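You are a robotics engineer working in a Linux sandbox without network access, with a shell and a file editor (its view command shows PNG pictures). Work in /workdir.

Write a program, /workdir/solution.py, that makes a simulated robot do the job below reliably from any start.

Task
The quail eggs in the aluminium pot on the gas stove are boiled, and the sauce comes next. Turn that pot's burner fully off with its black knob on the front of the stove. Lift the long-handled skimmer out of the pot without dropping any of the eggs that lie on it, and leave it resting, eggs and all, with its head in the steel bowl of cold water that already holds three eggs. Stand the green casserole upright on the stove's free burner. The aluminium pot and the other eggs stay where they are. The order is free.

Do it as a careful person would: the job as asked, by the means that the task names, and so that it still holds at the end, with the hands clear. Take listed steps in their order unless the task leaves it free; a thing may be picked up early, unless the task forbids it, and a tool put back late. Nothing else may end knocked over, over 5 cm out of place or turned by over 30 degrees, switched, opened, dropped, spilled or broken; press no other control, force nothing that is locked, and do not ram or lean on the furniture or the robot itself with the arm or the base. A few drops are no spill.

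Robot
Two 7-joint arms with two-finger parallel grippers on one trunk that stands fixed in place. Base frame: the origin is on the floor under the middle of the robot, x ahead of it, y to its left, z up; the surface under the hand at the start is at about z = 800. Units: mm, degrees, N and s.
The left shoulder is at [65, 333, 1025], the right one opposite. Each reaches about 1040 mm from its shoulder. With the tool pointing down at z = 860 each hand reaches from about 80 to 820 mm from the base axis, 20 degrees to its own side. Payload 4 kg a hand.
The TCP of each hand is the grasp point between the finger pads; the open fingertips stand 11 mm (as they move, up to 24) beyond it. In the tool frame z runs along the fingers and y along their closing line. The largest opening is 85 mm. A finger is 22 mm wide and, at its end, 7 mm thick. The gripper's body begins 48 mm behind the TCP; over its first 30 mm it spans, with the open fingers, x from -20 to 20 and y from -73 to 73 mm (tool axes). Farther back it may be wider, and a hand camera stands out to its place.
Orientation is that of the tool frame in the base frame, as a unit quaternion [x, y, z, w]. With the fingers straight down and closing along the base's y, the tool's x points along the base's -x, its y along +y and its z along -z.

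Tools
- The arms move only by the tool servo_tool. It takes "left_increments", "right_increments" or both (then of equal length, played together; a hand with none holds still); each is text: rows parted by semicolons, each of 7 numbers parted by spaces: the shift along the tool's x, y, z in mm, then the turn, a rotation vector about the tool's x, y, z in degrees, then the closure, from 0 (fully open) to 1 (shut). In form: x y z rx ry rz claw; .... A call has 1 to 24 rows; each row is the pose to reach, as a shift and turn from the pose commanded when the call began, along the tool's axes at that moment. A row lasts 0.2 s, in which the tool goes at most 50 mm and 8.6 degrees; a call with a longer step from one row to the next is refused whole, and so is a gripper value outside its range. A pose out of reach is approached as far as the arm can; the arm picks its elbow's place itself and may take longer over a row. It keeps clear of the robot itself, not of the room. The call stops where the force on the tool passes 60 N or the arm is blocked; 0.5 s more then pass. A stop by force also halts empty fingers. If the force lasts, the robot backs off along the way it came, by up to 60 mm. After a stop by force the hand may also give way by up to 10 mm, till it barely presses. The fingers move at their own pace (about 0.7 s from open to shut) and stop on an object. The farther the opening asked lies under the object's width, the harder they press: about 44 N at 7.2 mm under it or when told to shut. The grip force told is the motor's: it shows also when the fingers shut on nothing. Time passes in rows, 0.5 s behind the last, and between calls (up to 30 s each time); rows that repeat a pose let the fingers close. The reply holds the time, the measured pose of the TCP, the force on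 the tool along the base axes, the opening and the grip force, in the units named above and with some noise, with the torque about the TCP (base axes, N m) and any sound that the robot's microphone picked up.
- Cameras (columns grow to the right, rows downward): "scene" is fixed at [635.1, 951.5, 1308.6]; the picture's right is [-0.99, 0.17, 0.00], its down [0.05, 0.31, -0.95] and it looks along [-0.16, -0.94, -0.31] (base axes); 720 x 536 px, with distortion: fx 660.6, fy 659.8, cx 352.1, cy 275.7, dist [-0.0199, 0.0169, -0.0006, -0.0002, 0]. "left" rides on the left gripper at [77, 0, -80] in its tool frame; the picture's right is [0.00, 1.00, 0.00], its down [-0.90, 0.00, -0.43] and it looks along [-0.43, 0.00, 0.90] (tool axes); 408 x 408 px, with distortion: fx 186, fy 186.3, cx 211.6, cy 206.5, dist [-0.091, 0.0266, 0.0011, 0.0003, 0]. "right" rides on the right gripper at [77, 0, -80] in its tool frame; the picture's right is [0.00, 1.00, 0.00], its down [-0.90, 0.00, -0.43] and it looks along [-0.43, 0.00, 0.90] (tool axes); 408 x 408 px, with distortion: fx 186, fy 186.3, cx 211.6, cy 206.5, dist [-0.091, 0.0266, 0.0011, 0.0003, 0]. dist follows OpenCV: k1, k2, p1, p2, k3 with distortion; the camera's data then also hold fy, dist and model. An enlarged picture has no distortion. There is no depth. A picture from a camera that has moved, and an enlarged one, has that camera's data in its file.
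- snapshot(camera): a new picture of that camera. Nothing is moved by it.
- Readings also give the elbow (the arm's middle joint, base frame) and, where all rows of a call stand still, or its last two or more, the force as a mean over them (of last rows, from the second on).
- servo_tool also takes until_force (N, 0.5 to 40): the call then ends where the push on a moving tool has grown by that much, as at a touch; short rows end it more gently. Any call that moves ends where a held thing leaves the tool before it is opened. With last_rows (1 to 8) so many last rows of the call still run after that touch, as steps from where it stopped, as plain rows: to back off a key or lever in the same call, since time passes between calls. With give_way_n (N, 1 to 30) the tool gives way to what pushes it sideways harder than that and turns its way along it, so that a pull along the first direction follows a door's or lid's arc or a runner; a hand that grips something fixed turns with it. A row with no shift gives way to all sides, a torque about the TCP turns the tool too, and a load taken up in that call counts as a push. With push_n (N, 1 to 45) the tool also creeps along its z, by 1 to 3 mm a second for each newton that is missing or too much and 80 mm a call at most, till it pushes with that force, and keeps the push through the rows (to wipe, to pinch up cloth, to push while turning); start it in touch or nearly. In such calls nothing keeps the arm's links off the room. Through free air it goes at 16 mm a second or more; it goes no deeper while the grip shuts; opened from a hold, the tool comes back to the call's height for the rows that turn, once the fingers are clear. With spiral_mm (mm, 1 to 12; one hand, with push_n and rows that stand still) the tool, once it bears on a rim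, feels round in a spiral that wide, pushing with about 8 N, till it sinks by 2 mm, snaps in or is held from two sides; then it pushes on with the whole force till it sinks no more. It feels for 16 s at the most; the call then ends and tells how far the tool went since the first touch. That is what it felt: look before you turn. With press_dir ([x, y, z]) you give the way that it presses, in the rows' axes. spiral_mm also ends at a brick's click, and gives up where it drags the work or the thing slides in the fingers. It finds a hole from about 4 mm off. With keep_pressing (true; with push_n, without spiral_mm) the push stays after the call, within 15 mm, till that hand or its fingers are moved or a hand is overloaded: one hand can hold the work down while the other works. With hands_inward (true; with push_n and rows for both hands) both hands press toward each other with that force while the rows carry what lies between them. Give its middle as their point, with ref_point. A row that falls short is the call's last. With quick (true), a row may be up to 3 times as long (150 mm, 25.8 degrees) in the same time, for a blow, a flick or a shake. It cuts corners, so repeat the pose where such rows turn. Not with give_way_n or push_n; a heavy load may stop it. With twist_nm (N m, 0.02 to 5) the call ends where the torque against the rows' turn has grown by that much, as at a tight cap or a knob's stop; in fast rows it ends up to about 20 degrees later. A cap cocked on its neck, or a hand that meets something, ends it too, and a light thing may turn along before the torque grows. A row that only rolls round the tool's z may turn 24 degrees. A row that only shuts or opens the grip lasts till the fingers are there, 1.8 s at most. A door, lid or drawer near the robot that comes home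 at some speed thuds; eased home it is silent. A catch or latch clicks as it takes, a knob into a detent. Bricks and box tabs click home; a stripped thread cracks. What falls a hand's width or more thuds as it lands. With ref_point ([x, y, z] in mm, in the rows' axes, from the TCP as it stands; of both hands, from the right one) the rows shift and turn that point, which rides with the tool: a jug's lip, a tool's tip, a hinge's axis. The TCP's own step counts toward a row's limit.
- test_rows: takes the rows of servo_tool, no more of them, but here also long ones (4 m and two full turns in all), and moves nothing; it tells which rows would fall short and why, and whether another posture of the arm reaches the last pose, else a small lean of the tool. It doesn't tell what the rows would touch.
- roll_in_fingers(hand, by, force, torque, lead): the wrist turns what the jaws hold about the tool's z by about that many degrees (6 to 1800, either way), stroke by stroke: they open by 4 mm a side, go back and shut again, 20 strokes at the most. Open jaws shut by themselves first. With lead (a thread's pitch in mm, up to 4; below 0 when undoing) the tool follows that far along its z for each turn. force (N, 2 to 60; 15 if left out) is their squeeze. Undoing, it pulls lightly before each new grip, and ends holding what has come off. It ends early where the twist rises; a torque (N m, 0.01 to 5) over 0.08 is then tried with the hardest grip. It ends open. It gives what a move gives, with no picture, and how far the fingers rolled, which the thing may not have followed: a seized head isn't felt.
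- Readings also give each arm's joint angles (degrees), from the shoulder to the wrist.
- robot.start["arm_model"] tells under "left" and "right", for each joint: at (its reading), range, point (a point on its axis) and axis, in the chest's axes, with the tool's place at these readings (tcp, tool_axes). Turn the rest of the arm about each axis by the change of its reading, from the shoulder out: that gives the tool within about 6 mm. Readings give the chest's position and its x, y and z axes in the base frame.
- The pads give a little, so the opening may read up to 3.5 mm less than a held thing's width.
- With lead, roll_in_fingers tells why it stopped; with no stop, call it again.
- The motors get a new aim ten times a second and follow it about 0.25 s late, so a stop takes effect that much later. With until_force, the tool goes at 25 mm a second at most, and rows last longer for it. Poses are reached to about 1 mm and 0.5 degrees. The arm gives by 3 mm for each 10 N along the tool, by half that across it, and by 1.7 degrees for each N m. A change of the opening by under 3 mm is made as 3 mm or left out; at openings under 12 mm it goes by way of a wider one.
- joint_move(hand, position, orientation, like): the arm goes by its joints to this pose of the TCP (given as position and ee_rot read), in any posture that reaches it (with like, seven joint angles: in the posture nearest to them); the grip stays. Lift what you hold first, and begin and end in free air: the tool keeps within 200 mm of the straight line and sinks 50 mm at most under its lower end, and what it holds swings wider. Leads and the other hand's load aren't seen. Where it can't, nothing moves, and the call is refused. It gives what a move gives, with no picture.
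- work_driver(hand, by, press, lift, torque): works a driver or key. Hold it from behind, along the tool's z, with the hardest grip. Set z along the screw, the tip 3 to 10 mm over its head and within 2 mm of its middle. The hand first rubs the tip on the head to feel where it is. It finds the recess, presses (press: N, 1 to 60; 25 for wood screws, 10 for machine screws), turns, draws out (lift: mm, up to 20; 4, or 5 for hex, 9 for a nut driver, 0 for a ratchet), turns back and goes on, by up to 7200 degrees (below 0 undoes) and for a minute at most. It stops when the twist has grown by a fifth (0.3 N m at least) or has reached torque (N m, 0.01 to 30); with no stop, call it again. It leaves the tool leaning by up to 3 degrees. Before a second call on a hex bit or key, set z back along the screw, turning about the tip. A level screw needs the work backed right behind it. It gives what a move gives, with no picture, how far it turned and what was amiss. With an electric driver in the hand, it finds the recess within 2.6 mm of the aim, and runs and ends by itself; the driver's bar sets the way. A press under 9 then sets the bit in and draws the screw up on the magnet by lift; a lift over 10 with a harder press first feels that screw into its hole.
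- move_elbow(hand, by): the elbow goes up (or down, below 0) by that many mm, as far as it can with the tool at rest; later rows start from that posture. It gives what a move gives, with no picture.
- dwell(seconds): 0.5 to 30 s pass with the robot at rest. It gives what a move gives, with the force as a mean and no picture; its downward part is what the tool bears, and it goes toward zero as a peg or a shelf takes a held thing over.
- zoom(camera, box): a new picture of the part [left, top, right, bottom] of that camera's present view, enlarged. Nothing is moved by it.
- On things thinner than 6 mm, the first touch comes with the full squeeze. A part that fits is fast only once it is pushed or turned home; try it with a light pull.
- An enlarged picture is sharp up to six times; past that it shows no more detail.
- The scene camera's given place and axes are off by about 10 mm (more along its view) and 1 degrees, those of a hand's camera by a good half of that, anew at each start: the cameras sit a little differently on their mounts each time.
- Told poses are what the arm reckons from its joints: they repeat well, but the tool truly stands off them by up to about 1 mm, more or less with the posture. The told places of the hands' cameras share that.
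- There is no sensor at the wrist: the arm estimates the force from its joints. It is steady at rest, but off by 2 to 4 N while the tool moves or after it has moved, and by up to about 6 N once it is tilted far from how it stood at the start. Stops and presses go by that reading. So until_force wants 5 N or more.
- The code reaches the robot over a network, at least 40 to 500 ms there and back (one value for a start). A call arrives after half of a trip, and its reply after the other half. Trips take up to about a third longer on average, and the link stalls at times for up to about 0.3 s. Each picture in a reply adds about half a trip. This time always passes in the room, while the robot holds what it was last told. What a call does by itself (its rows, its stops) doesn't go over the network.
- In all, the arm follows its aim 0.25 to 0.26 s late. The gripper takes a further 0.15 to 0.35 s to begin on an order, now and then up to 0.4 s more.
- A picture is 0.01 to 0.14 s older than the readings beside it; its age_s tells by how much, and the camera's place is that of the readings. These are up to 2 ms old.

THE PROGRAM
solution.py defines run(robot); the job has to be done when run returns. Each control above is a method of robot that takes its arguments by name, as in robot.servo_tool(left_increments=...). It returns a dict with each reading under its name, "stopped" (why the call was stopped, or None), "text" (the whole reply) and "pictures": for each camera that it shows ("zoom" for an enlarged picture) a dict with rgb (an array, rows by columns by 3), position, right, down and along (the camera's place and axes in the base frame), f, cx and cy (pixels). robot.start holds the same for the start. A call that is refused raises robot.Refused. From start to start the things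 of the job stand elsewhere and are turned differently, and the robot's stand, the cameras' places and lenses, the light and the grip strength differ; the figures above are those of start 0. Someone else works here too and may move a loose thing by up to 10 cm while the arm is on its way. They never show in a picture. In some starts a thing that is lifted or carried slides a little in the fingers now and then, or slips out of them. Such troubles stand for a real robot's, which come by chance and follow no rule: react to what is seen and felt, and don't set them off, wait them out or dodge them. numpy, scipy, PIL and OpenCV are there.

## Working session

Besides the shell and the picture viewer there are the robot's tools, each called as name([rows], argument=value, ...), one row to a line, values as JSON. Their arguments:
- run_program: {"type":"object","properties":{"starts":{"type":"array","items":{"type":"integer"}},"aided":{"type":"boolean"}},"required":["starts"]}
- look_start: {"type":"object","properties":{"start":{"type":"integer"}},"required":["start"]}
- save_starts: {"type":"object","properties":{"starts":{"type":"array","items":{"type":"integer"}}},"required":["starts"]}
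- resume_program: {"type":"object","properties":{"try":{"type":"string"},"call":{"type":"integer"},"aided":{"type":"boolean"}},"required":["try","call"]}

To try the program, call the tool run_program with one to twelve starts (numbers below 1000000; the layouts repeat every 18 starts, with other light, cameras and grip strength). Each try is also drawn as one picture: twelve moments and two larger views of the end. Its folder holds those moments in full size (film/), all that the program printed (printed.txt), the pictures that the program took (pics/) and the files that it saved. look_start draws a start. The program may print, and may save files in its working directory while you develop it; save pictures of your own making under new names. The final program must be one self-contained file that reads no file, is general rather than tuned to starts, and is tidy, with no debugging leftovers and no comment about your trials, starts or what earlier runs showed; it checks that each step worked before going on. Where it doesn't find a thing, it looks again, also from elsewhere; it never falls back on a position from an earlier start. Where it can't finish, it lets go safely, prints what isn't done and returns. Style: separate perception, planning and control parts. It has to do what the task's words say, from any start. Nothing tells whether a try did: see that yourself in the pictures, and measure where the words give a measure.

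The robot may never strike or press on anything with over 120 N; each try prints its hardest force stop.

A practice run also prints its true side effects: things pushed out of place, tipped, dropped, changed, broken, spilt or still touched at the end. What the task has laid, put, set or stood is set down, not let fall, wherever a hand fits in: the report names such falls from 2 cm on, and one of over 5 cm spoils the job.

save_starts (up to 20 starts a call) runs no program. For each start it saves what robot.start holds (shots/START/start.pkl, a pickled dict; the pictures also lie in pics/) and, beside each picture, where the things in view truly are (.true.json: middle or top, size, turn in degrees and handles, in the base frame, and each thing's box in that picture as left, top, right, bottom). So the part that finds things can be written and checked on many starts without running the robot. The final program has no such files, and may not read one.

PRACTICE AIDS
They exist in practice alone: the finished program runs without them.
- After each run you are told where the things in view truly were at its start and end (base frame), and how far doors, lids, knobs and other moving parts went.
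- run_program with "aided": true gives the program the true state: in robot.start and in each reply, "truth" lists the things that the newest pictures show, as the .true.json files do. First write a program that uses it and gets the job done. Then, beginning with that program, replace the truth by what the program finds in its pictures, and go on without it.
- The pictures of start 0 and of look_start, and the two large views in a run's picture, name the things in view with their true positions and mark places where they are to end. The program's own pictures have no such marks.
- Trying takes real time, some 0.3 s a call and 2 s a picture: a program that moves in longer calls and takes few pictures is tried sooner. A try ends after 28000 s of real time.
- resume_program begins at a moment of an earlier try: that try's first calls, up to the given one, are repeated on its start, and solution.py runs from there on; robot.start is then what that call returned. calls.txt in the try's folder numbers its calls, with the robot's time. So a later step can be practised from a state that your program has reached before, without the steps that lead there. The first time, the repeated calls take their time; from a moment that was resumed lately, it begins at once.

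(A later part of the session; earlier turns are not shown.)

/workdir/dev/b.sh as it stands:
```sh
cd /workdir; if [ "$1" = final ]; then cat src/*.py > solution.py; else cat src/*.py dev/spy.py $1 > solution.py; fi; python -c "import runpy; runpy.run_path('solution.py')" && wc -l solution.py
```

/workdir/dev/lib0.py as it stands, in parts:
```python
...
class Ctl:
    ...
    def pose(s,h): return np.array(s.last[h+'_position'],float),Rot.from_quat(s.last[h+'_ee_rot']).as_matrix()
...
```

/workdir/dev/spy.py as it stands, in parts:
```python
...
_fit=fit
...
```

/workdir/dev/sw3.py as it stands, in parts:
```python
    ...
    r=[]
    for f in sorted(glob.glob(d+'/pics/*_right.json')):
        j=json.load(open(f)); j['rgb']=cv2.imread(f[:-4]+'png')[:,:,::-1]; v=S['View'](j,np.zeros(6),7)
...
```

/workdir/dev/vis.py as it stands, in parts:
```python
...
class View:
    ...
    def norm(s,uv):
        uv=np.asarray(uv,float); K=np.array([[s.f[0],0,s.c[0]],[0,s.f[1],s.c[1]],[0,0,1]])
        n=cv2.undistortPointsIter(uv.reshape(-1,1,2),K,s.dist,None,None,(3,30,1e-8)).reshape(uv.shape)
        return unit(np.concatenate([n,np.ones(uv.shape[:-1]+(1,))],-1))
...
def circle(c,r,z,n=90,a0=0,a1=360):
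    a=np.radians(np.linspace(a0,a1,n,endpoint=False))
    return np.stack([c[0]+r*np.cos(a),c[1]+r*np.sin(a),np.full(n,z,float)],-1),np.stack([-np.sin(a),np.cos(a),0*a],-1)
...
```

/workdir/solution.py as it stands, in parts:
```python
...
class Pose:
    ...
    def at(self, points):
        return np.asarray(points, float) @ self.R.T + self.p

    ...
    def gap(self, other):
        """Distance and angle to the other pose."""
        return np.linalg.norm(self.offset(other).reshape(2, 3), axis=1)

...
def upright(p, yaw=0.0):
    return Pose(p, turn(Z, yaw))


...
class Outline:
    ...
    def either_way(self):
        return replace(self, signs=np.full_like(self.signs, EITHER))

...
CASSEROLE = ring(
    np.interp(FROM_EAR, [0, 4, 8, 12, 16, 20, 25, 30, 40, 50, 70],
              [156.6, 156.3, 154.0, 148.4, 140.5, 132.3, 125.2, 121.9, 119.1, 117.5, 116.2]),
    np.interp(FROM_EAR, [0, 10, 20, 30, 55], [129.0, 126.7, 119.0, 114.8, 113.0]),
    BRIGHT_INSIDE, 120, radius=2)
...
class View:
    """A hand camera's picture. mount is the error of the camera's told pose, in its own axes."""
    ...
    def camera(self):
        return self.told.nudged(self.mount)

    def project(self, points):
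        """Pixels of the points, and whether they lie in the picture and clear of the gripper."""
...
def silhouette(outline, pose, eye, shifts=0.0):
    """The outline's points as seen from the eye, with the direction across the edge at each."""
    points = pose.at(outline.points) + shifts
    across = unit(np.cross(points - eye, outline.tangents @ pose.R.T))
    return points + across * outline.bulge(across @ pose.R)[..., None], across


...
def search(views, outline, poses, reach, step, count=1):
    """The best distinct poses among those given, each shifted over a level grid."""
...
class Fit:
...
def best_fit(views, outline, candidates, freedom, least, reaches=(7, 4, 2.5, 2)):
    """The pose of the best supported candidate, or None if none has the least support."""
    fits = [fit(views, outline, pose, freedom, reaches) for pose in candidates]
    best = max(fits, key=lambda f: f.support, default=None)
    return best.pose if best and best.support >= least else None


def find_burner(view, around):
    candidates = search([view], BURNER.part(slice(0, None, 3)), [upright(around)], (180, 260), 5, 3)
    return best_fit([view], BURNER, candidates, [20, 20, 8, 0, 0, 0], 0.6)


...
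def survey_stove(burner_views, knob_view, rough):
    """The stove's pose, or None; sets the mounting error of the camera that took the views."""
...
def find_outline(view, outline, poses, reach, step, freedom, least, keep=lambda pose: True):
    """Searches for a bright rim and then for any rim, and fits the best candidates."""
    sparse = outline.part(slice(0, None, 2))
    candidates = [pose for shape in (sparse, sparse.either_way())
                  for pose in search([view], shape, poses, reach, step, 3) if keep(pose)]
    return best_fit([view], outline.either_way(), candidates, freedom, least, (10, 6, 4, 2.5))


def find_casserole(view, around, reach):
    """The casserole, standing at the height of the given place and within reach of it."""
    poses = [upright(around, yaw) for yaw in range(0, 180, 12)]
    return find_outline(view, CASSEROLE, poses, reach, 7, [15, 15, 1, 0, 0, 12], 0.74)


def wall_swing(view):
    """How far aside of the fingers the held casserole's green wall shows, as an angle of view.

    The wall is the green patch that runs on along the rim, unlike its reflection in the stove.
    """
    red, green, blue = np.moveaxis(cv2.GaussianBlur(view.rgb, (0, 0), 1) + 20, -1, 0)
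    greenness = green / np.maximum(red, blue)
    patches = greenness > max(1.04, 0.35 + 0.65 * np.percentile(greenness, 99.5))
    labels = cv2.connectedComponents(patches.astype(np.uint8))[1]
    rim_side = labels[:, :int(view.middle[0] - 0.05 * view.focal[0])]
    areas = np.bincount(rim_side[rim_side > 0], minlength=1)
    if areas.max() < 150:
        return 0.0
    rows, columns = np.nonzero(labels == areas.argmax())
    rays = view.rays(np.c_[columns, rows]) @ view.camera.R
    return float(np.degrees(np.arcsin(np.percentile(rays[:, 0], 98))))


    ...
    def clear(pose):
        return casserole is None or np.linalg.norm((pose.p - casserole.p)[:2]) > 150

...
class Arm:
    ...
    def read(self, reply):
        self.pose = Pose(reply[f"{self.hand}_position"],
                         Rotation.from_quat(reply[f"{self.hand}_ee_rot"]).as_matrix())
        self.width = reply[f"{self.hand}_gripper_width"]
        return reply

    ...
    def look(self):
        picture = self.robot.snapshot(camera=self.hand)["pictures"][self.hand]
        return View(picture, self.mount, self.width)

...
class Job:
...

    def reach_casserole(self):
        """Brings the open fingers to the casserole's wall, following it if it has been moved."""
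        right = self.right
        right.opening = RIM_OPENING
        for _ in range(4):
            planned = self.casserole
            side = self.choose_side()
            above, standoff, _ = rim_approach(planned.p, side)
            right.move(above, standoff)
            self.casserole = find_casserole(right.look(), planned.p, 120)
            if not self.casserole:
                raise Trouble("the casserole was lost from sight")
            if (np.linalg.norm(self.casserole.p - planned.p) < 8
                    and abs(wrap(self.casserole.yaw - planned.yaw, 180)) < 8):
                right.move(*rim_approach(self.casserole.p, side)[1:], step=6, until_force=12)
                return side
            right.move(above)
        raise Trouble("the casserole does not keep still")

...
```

View /workdir/dev/m.jpg

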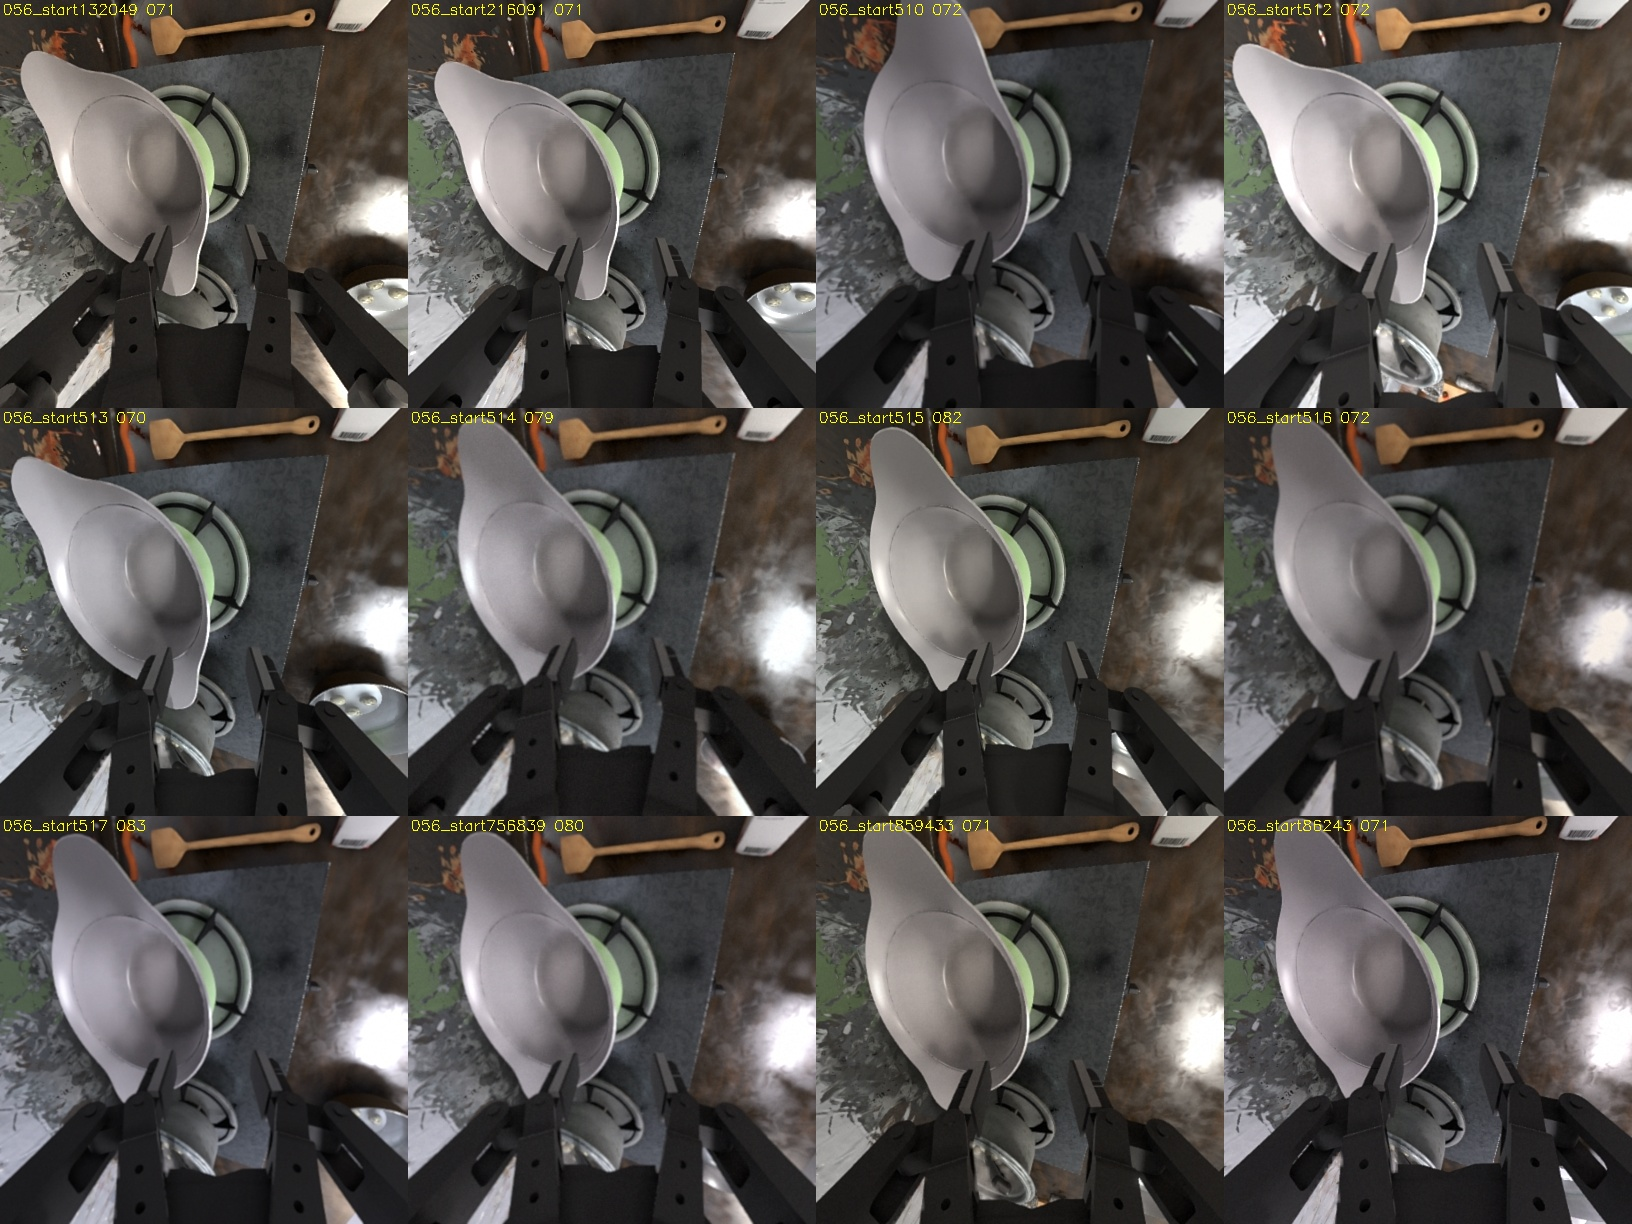

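```bash
cd /workdir && cat > dev/marg.py <<'EOF'
import sys,json,glob,os,numpy as np,cv2,importlib.util
spec=importlib.util.spec_from_file_location('S','solution.py'); S=importlib.util.module_from_spec(spec); spec.loader.exec_module(S)
sup=[]; _fit=S.fit
def fit(*a,**k):
    f=_fit(*a,**k); sup.append((round(float(f.support),2),f.pose)); return f
S.fit=fit
def load(f,mount,w):
    j=json.load(open(f)); j['rgb']=cv2.imread(f[:-4]+'png')[:,:,::-1]; return S.View(j,mount,w)
for d in sorted(sum([glob.glob(f'runs/{a}*') for a in sys.argv[1:]],[])):
    fs=[f for f in sorted(glob.glob(d+'/pics/*.json')) if not os.path.basename(f).startswith('000')]
    calls=[l.split()[3] for l in open(d+'/calls.txt') if len(l.split())>3 and l.split()[2]=='s']
    k=0; groups=[]; before=None
    for c in calls:
        if c=='test_rows':
            groups.append([]); before=before or fs[k-1]
        if c in('snapshot','zoom'):
            if groups: groups[-1].append(fs[k])
            k+=1
    m=np.zeros(6); v=load(fs[0],m,85); b=S.find_burner(v,np.array([790,-160,800])); rough=S.upright([*b.p[:2],800])
    stove=S.survey_stove([load(f,m,85) for f in fs[1:4]],load(fs[4],m,85),rough)
    out=[]
    def go(f,w,around,reach):
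        sup.clear(); c=S.find_casserole(load(f,m,w),around,reach); s=sorted(sup,key=lambda x:-x[0])
        far=[x[0] for x in s if np.linalg.norm(x[1].p-s[0][1].p)>15]
        out.append('%.2f/%.2f'%(s[0][0],far[0] if far else 0)); return s[0][1]
    c=go(before,85,np.array([370,-150,800]),(180,340))
    for g in groups:
        if g: c=go(g[0],50,c.p,120)
    e=go(groups[-1][4],50,stove.at(S.Z*128),110)
    print(d[5:],out,np.round(e.p-stove.at(S.Z*128)),flush=True)
EOF
(python3 dev/marg.py 055_start50 055_start511 > /tmp/a.txt 2>&1 & python3 dev/marg.py 056 > /tmp/b.txt 2>&1; wait); cat /tmp/a.txt /tmp/b.txt
```

```text
055_start500 ['0.94/0.34', '0.96/0.39', '0.95/0.51', '0.95/0.38', '0.88/0.40'] [1. 4. 0.]
055_start501 ['0.98/0.38', '0.90/0.45', '0.88/0.51'] [ 3. -4. -0.]
055_start502 ['0.96/0.53', '0.86/0.43', '0.88/0.47'] [ 1. -2. -0.]
055_start503 ['0.96/0.54', '0.85/0.41', '0.90/0.57'] [4. 2. 0.]
055_start504 ['0.97/0.44', '0.92/0.43', '0.92/0.56'] [ 3. -3. -0.]
055_start505 ['0.99/0.41', '0.99/0.52', '0.89/0.40'] [ 2.  0. -0.]
055_start506 ['0.96/0.42', '0.86/0.40', '0.89/0.48'] [0. 1. 0.]
055_start507 ['0.97/0.54', '0.88/0.43', '0.90/0.43'] [ 1. -5.  0.]
055_start508 ['1.00/0.41', '0.98/0.48', '0.90/0.45'] [-1. -1. -0.]
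055_start509 ['0.86/0.50', '0.91/0.48', '0.89/0.45'] [ 3. -1.  0.]
055_start511 ['0.90/0.49', '0.98/0.57', '0.87/0.57'] [ 4.  1. -0.]
056_start132049 ['1.00/0.46', '0.89/0.49', '0.90/0.51'] [ 0. -1. -0.]
056_start216091 ['0.99/0.49', '0.92/0.47', '0.91/0.41'] [ 3.  1. -0.]
056_start510 ['0.99/0.55', '0.98/0.37', '0.90/0.54'] [ 1. -6.  0.]
056_start512 ['1.00/0.44', '0.90/0.44', '0.90/0.47'] [ 2. -0.  1.]
056_start513 ['1.00/0.48', '0.97/0.39', '0.91/0.45'] [ 0. -0.  1.]
056_start514 ['0.92/0.57', '0.90/0.45', '0.86/0.52', '0.88/0.42'] [0. 2. 1.]
056_start515 ['0.97/0.48', '0.99/0.51', '0.90/0.43'] [-1. -2.  0.]
056_start516 ['0.97/0.49', '0.76/0.42', '0.89/0.42'] [ 1. -7.  1.]
056_start517 ['1.00/0.40', '0.78/0.51', '0.84/0.43', '0.91/0.40', '0.90/0.52'] [2. 4. 0.]
056_start756839 ['0.97/0.44', '0.84/0.37', '0.89/0.41'] [ 1. -3.  0.]
056_start859433 ['0.86/0.59', '0.96/0.43', '0.90/0.55'] [ 0. -3.  1.]
056_start86243 ['0.85/0.54', '0.94/0.34', '0.59/0.53'] [-2. -2.  0.]
```

```bash
cd /workdir && cat > dev/marg2.py <<'EOF'
import sys,json,glob,os,pickle,numpy as np,cv2,importlib.util
spec=importlib.util.spec_from_file_location('S','solution.py'); S=importlib.util.module_from_spec(spec); spec.loader.exec_module(S)
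def pic(f):
    j=json.load(open(f)); j['rgb']=cv2.imread(f[:-4]+'png')[:,:,::-1]; return j
cases=[]
for d in sorted(sum([glob.glob(f'runs/{a}*') for a in sys.argv[2:]],[])):
    fs=[f for f in sorted(glob.glob(d+'/pics/*.json')) if not os.path.basename(f).startswith('000')]
    calls=[l.split()[3] for l in open(d+'/calls.txt') if len(l.split())>3 and l.split()[2]=='s']
    k=0; groups=[]; before=None
    for c in calls:
        if c=='test_rows':
            groups.append([]); before=before or fs[k-1]
        if c in('snapshot','zoom'):
            if groups: groups[-1].append(fs[k])
            k+=1
    m=np.zeros(6); load=lambda f,w=85:S.View(pic(f),m,w)
    b=S.find_burner(load(fs[0]),np.array([790,-160,800])); rough=S.upright([*b.p[:2],800])
    stove=S.survey_stove([load(f) for f in fs[1:4]],load(fs[4]),rough)
    a=np.array([370,-150,800]); cases.append((d[5:]+' top',pic(before),m.copy(),85,a,(180,340)))
    c=S.find_casserole(load(before),a,(180,340))
    for g in groups:
        if g:
            cases.append((d[5:]+' near',pic(g[0]),m.copy(),50,c.p,120)); c=S.find_casserole(load(g[0],50),c.p,120) or c
    if len(groups[-1])>4 and '055_start510' not in d: cases.append((d[5:]+' end',pic(groups[-1][4]),m.copy(),50,stove.at(S.Z*128),110))
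pickle.dump(cases,open(sys.argv[1],'wb'))
EOF
(python3 dev/marg2.py dev/c55.pkl 055 & python3 dev/marg2.py dev/c56.pkl 056; wait)
cat > dev/marg3.py <<'EOF'
import sys,pickle,re,numpy as np,cv2,importlib.util
spec=importlib.util.spec_from_file_location('S','solution.py'); S=importlib.util.module_from_spec(spec); spec.loader.exec_module(S)
sup=[]; _fit=S.fit
def fit(*a,**k):
    f=_fit(*a,**k); sup.append((round(float(f.support),2),f.pose,a[2])); return f
S.fit=fit; ims=[]
for n,j,m,w,a,r in pickle.load(open('dev/c56.pkl','rb')):
    if not re.search('516 near|517 near|86243 end',n): continue
    v=S.View(j,m,w); sup.clear(); S.find_casserole(v,a,r); s=sorted(sup,key=lambda x:-x[0])
    print(n,[(x[0],np.round(x[1].p).tolist(),round(x[1].yaw),np.round(x[2].p).tolist(),round(x[2].yaw)) for x in s[:3]])
    g=_fit([v],S.CASSEROLE.either_way(),s[0][1],[15,15,1,0,0,12],(10,6,4,2.5)); print('   again',round(g.support,2),np.round(g.pose.p),round(g.pose.yaw))
    im=cv2.resize(np.ascontiguousarray(j['rgb'][:,:,::-1]),None,fx=2,fy=2)
    px,vis=v.project(S.silhouette(S.CASSEROLE,s[0][1],v.camera.p)[0])
    for p,k in zip(px,vis):
        if k: cv2.circle(im,tuple((p*2+.5).astype(int).tolist()),2,(0,0,255),-1)
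    cv2.putText(im,n,(2,14),0,0.5,(0,255,255),1); ims.append(im[:640,:560])
while len(ims)%3: ims.append(ims[0]*0)
cv2.imwrite('dev/m.jpg',np.vstack([np.hstack(ims[i:i+3]) for i in range(0,len(ims),3)]))
EOF
python3 dev/marg3.py
```

```text
056_start516 near [(0.76, [328.0, -78.0, 801.0], 108, [327.0, -78.0, 802.0], 108), (0.76, [328.0, -78.0, 801.0], 108, [327.0, -78.0, 802.0], 108), (0.42, [361.0, -89.0, 802.0], 174, [355.0, -92.0, 802.0], 168)]
   again 0.78 [328. -78. 801.] 108
056_start517 near [(0.78, [361.0, -156.0, 801.0], 93, [358.0, -157.0, 802.0], 96), (0.78, [361.0, -156.0, 801.0], 93, [358.0, -157.0, 802.0], 96), (0.51, [365.0, -213.0, 802.0], 58, [365.0, -213.0, 802.0], 60)]
   again 0.91 [ 361. -156.  800.] 91
056_start517 near [(0.84, [354.0, -133.0, 800.0], 91, [353.0, -136.0, 801.0], 84), (0.84, [354.0, -133.0, 800.0], 91, [353.0, -136.0, 801.0], 84), (0.43, [404.0, -125.0, 801.0], 109, [402.0, -129.0, 801.0], 108)]
   again 0.84 [ 354. -133.  800.] 91
056_start517 near [(0.91, [354.0, -134.0, 800.0], 92, [353.0, -134.0, 800.0], 96), (0.91, [354.0, -134.0, 800.0], 92, [353.0, -134.0, 800.0], 84), (0.4, [343.0, -155.0, 801.0], 44, [346.0, -162.0, 800.0], 48)]
   again 0.91 [ 354. -134.  800.] 92
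056_start86243 end [(0.59, [812.0, -170.0, 928.0], 81, [809.0, -173.0, 927.0], 84), (0.59, [812.0, -170.0, 928.0], 81, [809.0, -173.0, 927.0], 84), (0.53, [795.0, -145.0, 929.0], 155, [795.0, -145.0, 927.0], 156)]
   again 0.6 [ 812. -170.  928.] 81
```

View /workdir/dev/m.jpg

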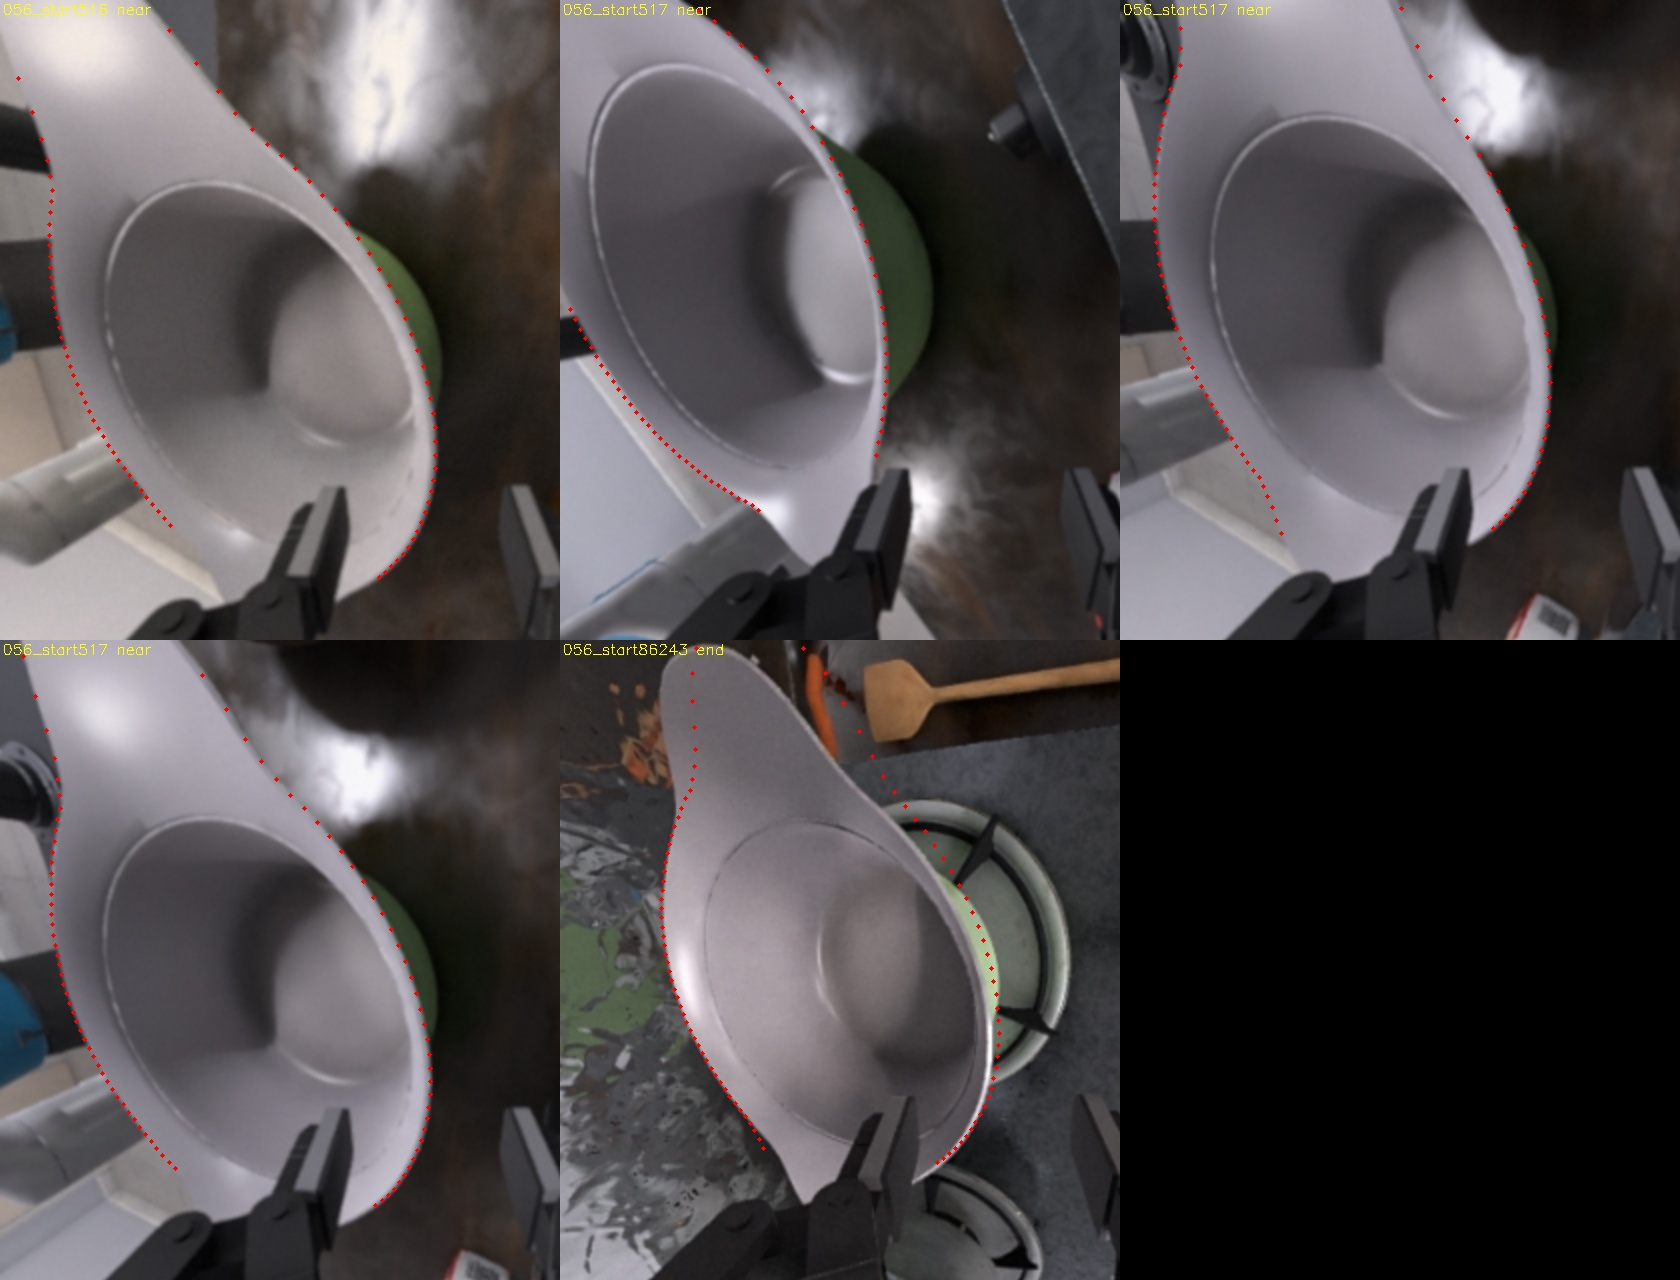

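```bash
cd /workdir && python3 - <<'EOF'
import glob
f=[f for f in glob.glob('src/*.py') if 'def find_casserole' in open(f).read()][0]
s=open(f).read()
a=s.index('def find_casserole'); b=s.index('def wall_swing')
s=s[:a]+'''def find_casserole(view, around, reach, least=0.74):
    """The casserole, standing at the height of the given place and within reach of it."""
    poses, freedom = [upright(around, yaw) for yaw in range(0, 180, 12)], [15, 15, 1, 0, 0, 12]
    rough = find_outline(view, CASSEROLE, poses, reach, 7, freedom, 0.5)
    turned = [upright([*rough.p[:2], around[2]], rough.yaw + by) for by in (-7, 0, 7) if rough]
    return best_fit([view], CASSEROLE.either_way(), turned, freedom, least)


'''+s[b:]
open(f,'w').write(s)
f=[f for f in glob.glob('src/*.py') if 'def reach_casserole' in open(f).read()][0]
s=open(f).read()
s=s.replace("find_casserole(right.look(), planned.p, 120)","find_casserole(right.look(), planned.p, 120, least=0.66)")
open(f,'w').write(s)
EOF
sh dev/b.sh final; awk 'length>100' solution.py
cat > dev/marg4.py <<'EOF'
import sys,pickle,re,json,glob,numpy as np,cv2,importlib.util
def mod(p):
    spec=importlib.util.spec_from_file_location('S',p); S=importlib.util.module_from_spec(spec); spec.loader.exec_module(S); S.sup=[]; _fit=S.fit
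    def fit(*a,**k):
        f=_fit(*a,**k); S.sup.append(round(float(f.support),2)); return f
    S.fit=fit; return S
N,O=mod('solution.py'),mod('dev/final_v6.py')
def both(j,m,w,a,r):
    res=[]
    for S in (O,N):
        S.sup.clear(); c=S.find_casserole(S.View(j,m.copy(),w),a,r); res.append((max(S.sup[-3:] if S is N else S.sup,default=0),c))
    return res
cases=pickle.load(open(sys.argv[1],'rb')); low={}
for n,j,m,w,a,r in cases:
    (so,co),(sn,cn)=both(j,m,w,a,r); k=n.split()[1]; low.setdefault(k,[]).append(sn)
    if sn<0.85 or not co or not cn or co.gap(cn)[0]>1.5 or co.gap(cn)[1]>1.5: print(n,so,sn,co and cn and np.round(co.gap(cn),1),cn and (np.round(cn.p),round(cn.yaw)))
print({k:(min(v),np.median(v)) for k,v in low.items()})
# negatives: the empty burner from above, and counter views searched where no casserole stands
neg=[]
for n,j,m,w,a,r in cases:
    if n.endswith('top'):
        d='runs/'+n.split()[0]; f=sorted(glob.glob(d+'/pics/*_right.json'))[4]
        p=json.load(open(f)); p['rgb']=cv2.imread(f[:-4]+'png')[:,:,::-1]
        e=[c for c in cases if c[0]==n.replace('top','end')]
        if e: neg.append(('burner',)+tuple(x[0] for x in both(p,m,85,e[0][4],110)))
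        neg.append(('bowl',)+tuple(x[0] for x in both(j,m,85,np.array([370,230,800]),(120,150))))
for k in('burner','bowl'): print(k,[x[1:] for x in neg if x[0]==k])
EOF
(python3 dev/marg4.py dev/c55.pkl > /tmp/a.txt 2>&1 & python3 dev/marg4.py dev/c56.pkl > /tmp/b.txt 2>&1; wait); cat /tmp/a.txt /tmp/b.txt
```

```text
1144 solution.py
055_start502 near 0.86 0.84 [0.1 0.1] (array([ 299., -313.,  799.]), 91)
{'top': (0.86, np.float64(0.965)), 'near': (0.84, np.float64(0.95)), 'end': (0.88, np.float64(0.89))}
burner [(0.54, 0.59), (0.6, 0.62), (0.67, 0.73), (0.55, 0.59), (0.63, 0.63), (0.6, 0.6), (0.56, 0.54), (0.53, 0.59), (0.54, 0.51), (0.57, 0.56), (0.63, 0.6)]
bowl [(0.54, 0.54), (0.63, 0.61), (0.51, 0.57), (0.49, 0.45), (0.55, 0.6), (0.47, 0.47), (0.55, 0.56), (0.56, 0.58), (0.54, 0.57), (0.63, 0.67), (0.51, 0.48), (0.54, 0.59)]
056_start516 near 0.76 0.76 [0.  0.1] (array([328., -78., 801.]), 108)
056_start517 near 0.78 0.83 [0.1 0.9] (array([ 361., -156.,  801.]), 92)
056_start756839 near 0.84 0.82 [0.1 0.1] (array([ 315., -154.,  800.]), 102)
056_start86243 end 0.59 0.88 None (array([ 814., -166.,  927.]), 90)
{'top': (0.85, np.float64(0.98)), 'near': (0.76, np.float64(0.92)), 'end': (0.88, np.float64(0.9))}
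burner [(0.59, 0.61), (0.57, 0.61), (0.59, 0.61), (0.62, 0.6), (0.56, 0.6), (0.58, 0.58), (0.67, 0.63), (0.6, 0.6), (0.56, 0.57), (0.52, 0.56), (0.6, 0.62), (0.57, 0.59)]
bowl [(0.47, 0.47), (0.46, 0.46), (0.5, 0.42), (0.46, 0.43), (0.49, 0.49), (0.48, 0.48), (0.61, 0.68), (0.69, 0.69), (0.53, 0.53), (0.58, 0.6), (0.6, 0.6), (0.62, 0.63)]
```

```bash
cd /workdir && sed -i 's/def find_casserole(view, around, reach, least=0.74)/def find_casserole(view, around, reach, least=0.79)/; s/120, least=0.66/120, least=0.69/' src/*.py && sh dev/b.sh final && ls runs | awk -F_ '$1>=34 && $1<=41' | while read d; do [ -f runs/$d/dbg.txt ] || echo -n "$d "; done; echo
sed -i "s/if len(groups\[-1\])>4 and/if d>'runs\/05' and len(groups[-1])>4 and/" dev/marg2.py
(python3 dev/marg2.py dev/c42.pkl 042 && python3 dev/marg4.py dev/c42.pkl > /tmp/a.txt 2>&1 & python3 dev/marg2.py dev/c43.pkl 043_start4 043_start7 043_start9 043_start2 043_start5 && python3 dev/marg4.py dev/c43.pkl > /tmp/b.txt 2>&1; wait); cat /tmp/a.txt /tmp/b.txt
```

```text
1144 solution.py
034_start117 037_start117 037_start200 037_start201 037_start202 037_start203 037_start204 037_start205 037_start206 037_start207 037_start208 037_start209 037_start210 038_start211 038_start212 038_start213 038_start214 038_start215 038_start216 038_start217 038_start271828 038_start31419 038_start5007 038_start654321 038_start900017 039_start213 040_start213 041_start213 041_start306 041_start308 041_start316 041_start318 041_start321 
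042_start403 near 0.76 0.77 None None
042_start409 near 0.73 0.74 None None
042_start409 near 0.82 0.76 None None
{'top': (0.87, np.float64(0.965)), 'near': (0.74, np.float64(0.94))}
burner []
bowl [(0.46, 0.46), (0.62, 0.62), (0.57, 0.57), (0.53, 0.54), (0.5, 0.55), (0.48, 0.48), (0.45, 0.45), (0.63, 0.65), (0.67, 0.65), (0.47, 0.47), (0.57, 0.62), (0.51, 0.49)]
043_start413 near 0.76 0.76 None None
043_start512007 near 0.46 0.46 None None
{'top': (0.95, np.float64(0.98)), 'near': (0.46, np.float64(0.92))}
burner []
bowl [(0.58, 0.58), (0.47, 0.47), (0.55, 0.53), (0.57, 0.53), (0.48, 0.48), (0.44, 0.44), (0.58, 0.58), (0.61, 0.63), (0.66, 0.66), (0.46, 0.45), (0.66, 0.62)]
```

```bash
cd /workdir && (python3 dev/marg2.py dev/c37.pkl 037_start2 041_start3 && python3 dev/marg4.py dev/c37.pkl > /tmp/a.txt 2>&1 & python3 dev/marg2.py dev/c38.pkl 038 && python3 dev/marg4.py dev/c38.pkl > /tmp/b.txt 2>&1; wait); cat /tmp/a.txt /tmp/b.txt; cp solution.py dev/final_v7.py; diff dev/final_v6.py solution.py
```

```text
041_start318 near 0.84 0.84 [0.1 0. ] (array([327., -77., 800.]), 107)
{'top': (0.86, np.float64(0.97)), 'near': (0.84, np.float64(0.94))}
burner []
bowl [(0.51, 0.52), (0.57, 0.58), (0.51, 0.55), (0.61, 0.62), (0.52, 0.56), (0.53, 0.54), (0.54, 0.52), (0.44, 0.39), (0.61, 0.59), (0.67, 0.67), (0.72, 0.66), (0.57, 0.58), (0.49, 0.44), (0.44, 0.44), (0.67, 0.65), (0.54, 0.57)]
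{'top': (0.93, np.float64(0.975)), 'near': (0.85, np.float64(0.95))}
burner []
bowl [(0.52, 0.56), (0.58, 0.6), (0.62, 0.55), (0.49, 0.49), (0.52, 0.55), (0.57, 0.56), (0.46, 0.46), (0.45, 0.41), (0.46, 0.46), (0.62, 0.62), (0.72, 0.8), (0.52, 0.53)]
421c421
< def find_casserole(view, around, reach):
---
> def find_casserole(view, around, reach, least=0.79):
423,424c423,426
<     poses = [upright(around, yaw) for yaw in range(0, 180, 12)]
<     return find_outline(view, CASSEROLE, poses, reach, 7, [15, 15, 1, 0, 0, 12], 0.74)
---
>     poses, freedom = [upright(around, yaw) for yaw in range(0, 180, 12)], [15, 15, 1, 0, 0, 12]
>     rough = find_outline(view, CASSEROLE, poses, reach, 7, freedom, 0.5)
>     turned = [upright([*rough.p[:2], around[2]], rough.yaw + by) for by in (-7, 0, 7) if rough]
>     return best_fit([view], CASSEROLE.either_way(), turned, freedom, least)
998c1000
<             self.casserole = find_casserole(right.look(), planned.p, 120)
---
>             self.casserole = find_casserole(right.look(), planned.p, 120, least=0.69)
```

```bash
cd /workdir && sed -i 's/reach, least=0.79)/reach, least=0.82)/' src/*.py && sh dev/b.sh final && cp solution.py dev/final_v7.py && python3 - <<'EOF'
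import pickle,json,numpy as np,cv2,importlib.util
spec=importlib.util.spec_from_file_location('S','solution.py'); S=importlib.util.module_from_spec(spec); spec.loader.exec_module(S); sup=[]; _fit=S.fit
def fit(*a,**k):
    f=_fit(*a,**k); sup.append(round(float(f.support),2)); return f
S.fit=fit
def pic(f):
    j=json.load(open(f)); j['rgb']=cv2.imread(f[:-4]+'png')[:,:,::-1]; return j
for pk,name,f,a in(('dev/c56.pkl','056_start86243','097',[815,-168,928]),('dev/c43.pkl','043_start512007','093',[765,-218,928])):
    m=[c for c in pickle.load(open(pk,'rb')) if c[0].startswith(name)][0][2]
    sup.clear(); c=S.find_casserole(S.View(pic(f'runs/{name}/pics/{f}_right.json'),m,85),np.array(a,float),110); print(name,sup[-3:],c and c.p.round())
m=[c for c in pickle.load(open('dev/c56.pkl','rb')) if c[0].startswith('056_start86243')][0][2]
for f,y in(('087',-60),('090',-230),('092',70)):
    sup.clear(); c=S.find_casserole(S.View(pic(f'runs/056_start86243/pics/{f}_right.json'),m,85),np.array([370,y-90,800.]),(180,340)); print(f,sup[-3:],c)
EOF
```

```text
1144 solution.py
056_start86243 [0.94, 0.93, 0.94] [ 814. -166.  929.]
043_start512007 [1.0, 1.0, 1.0] [ 710. -239.  927.]
087 [0.53, 0.5, 0.53] None
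090 [0.36, 0.39, 0.31] None
092 [0.36, 0.45, 0.31] None
```

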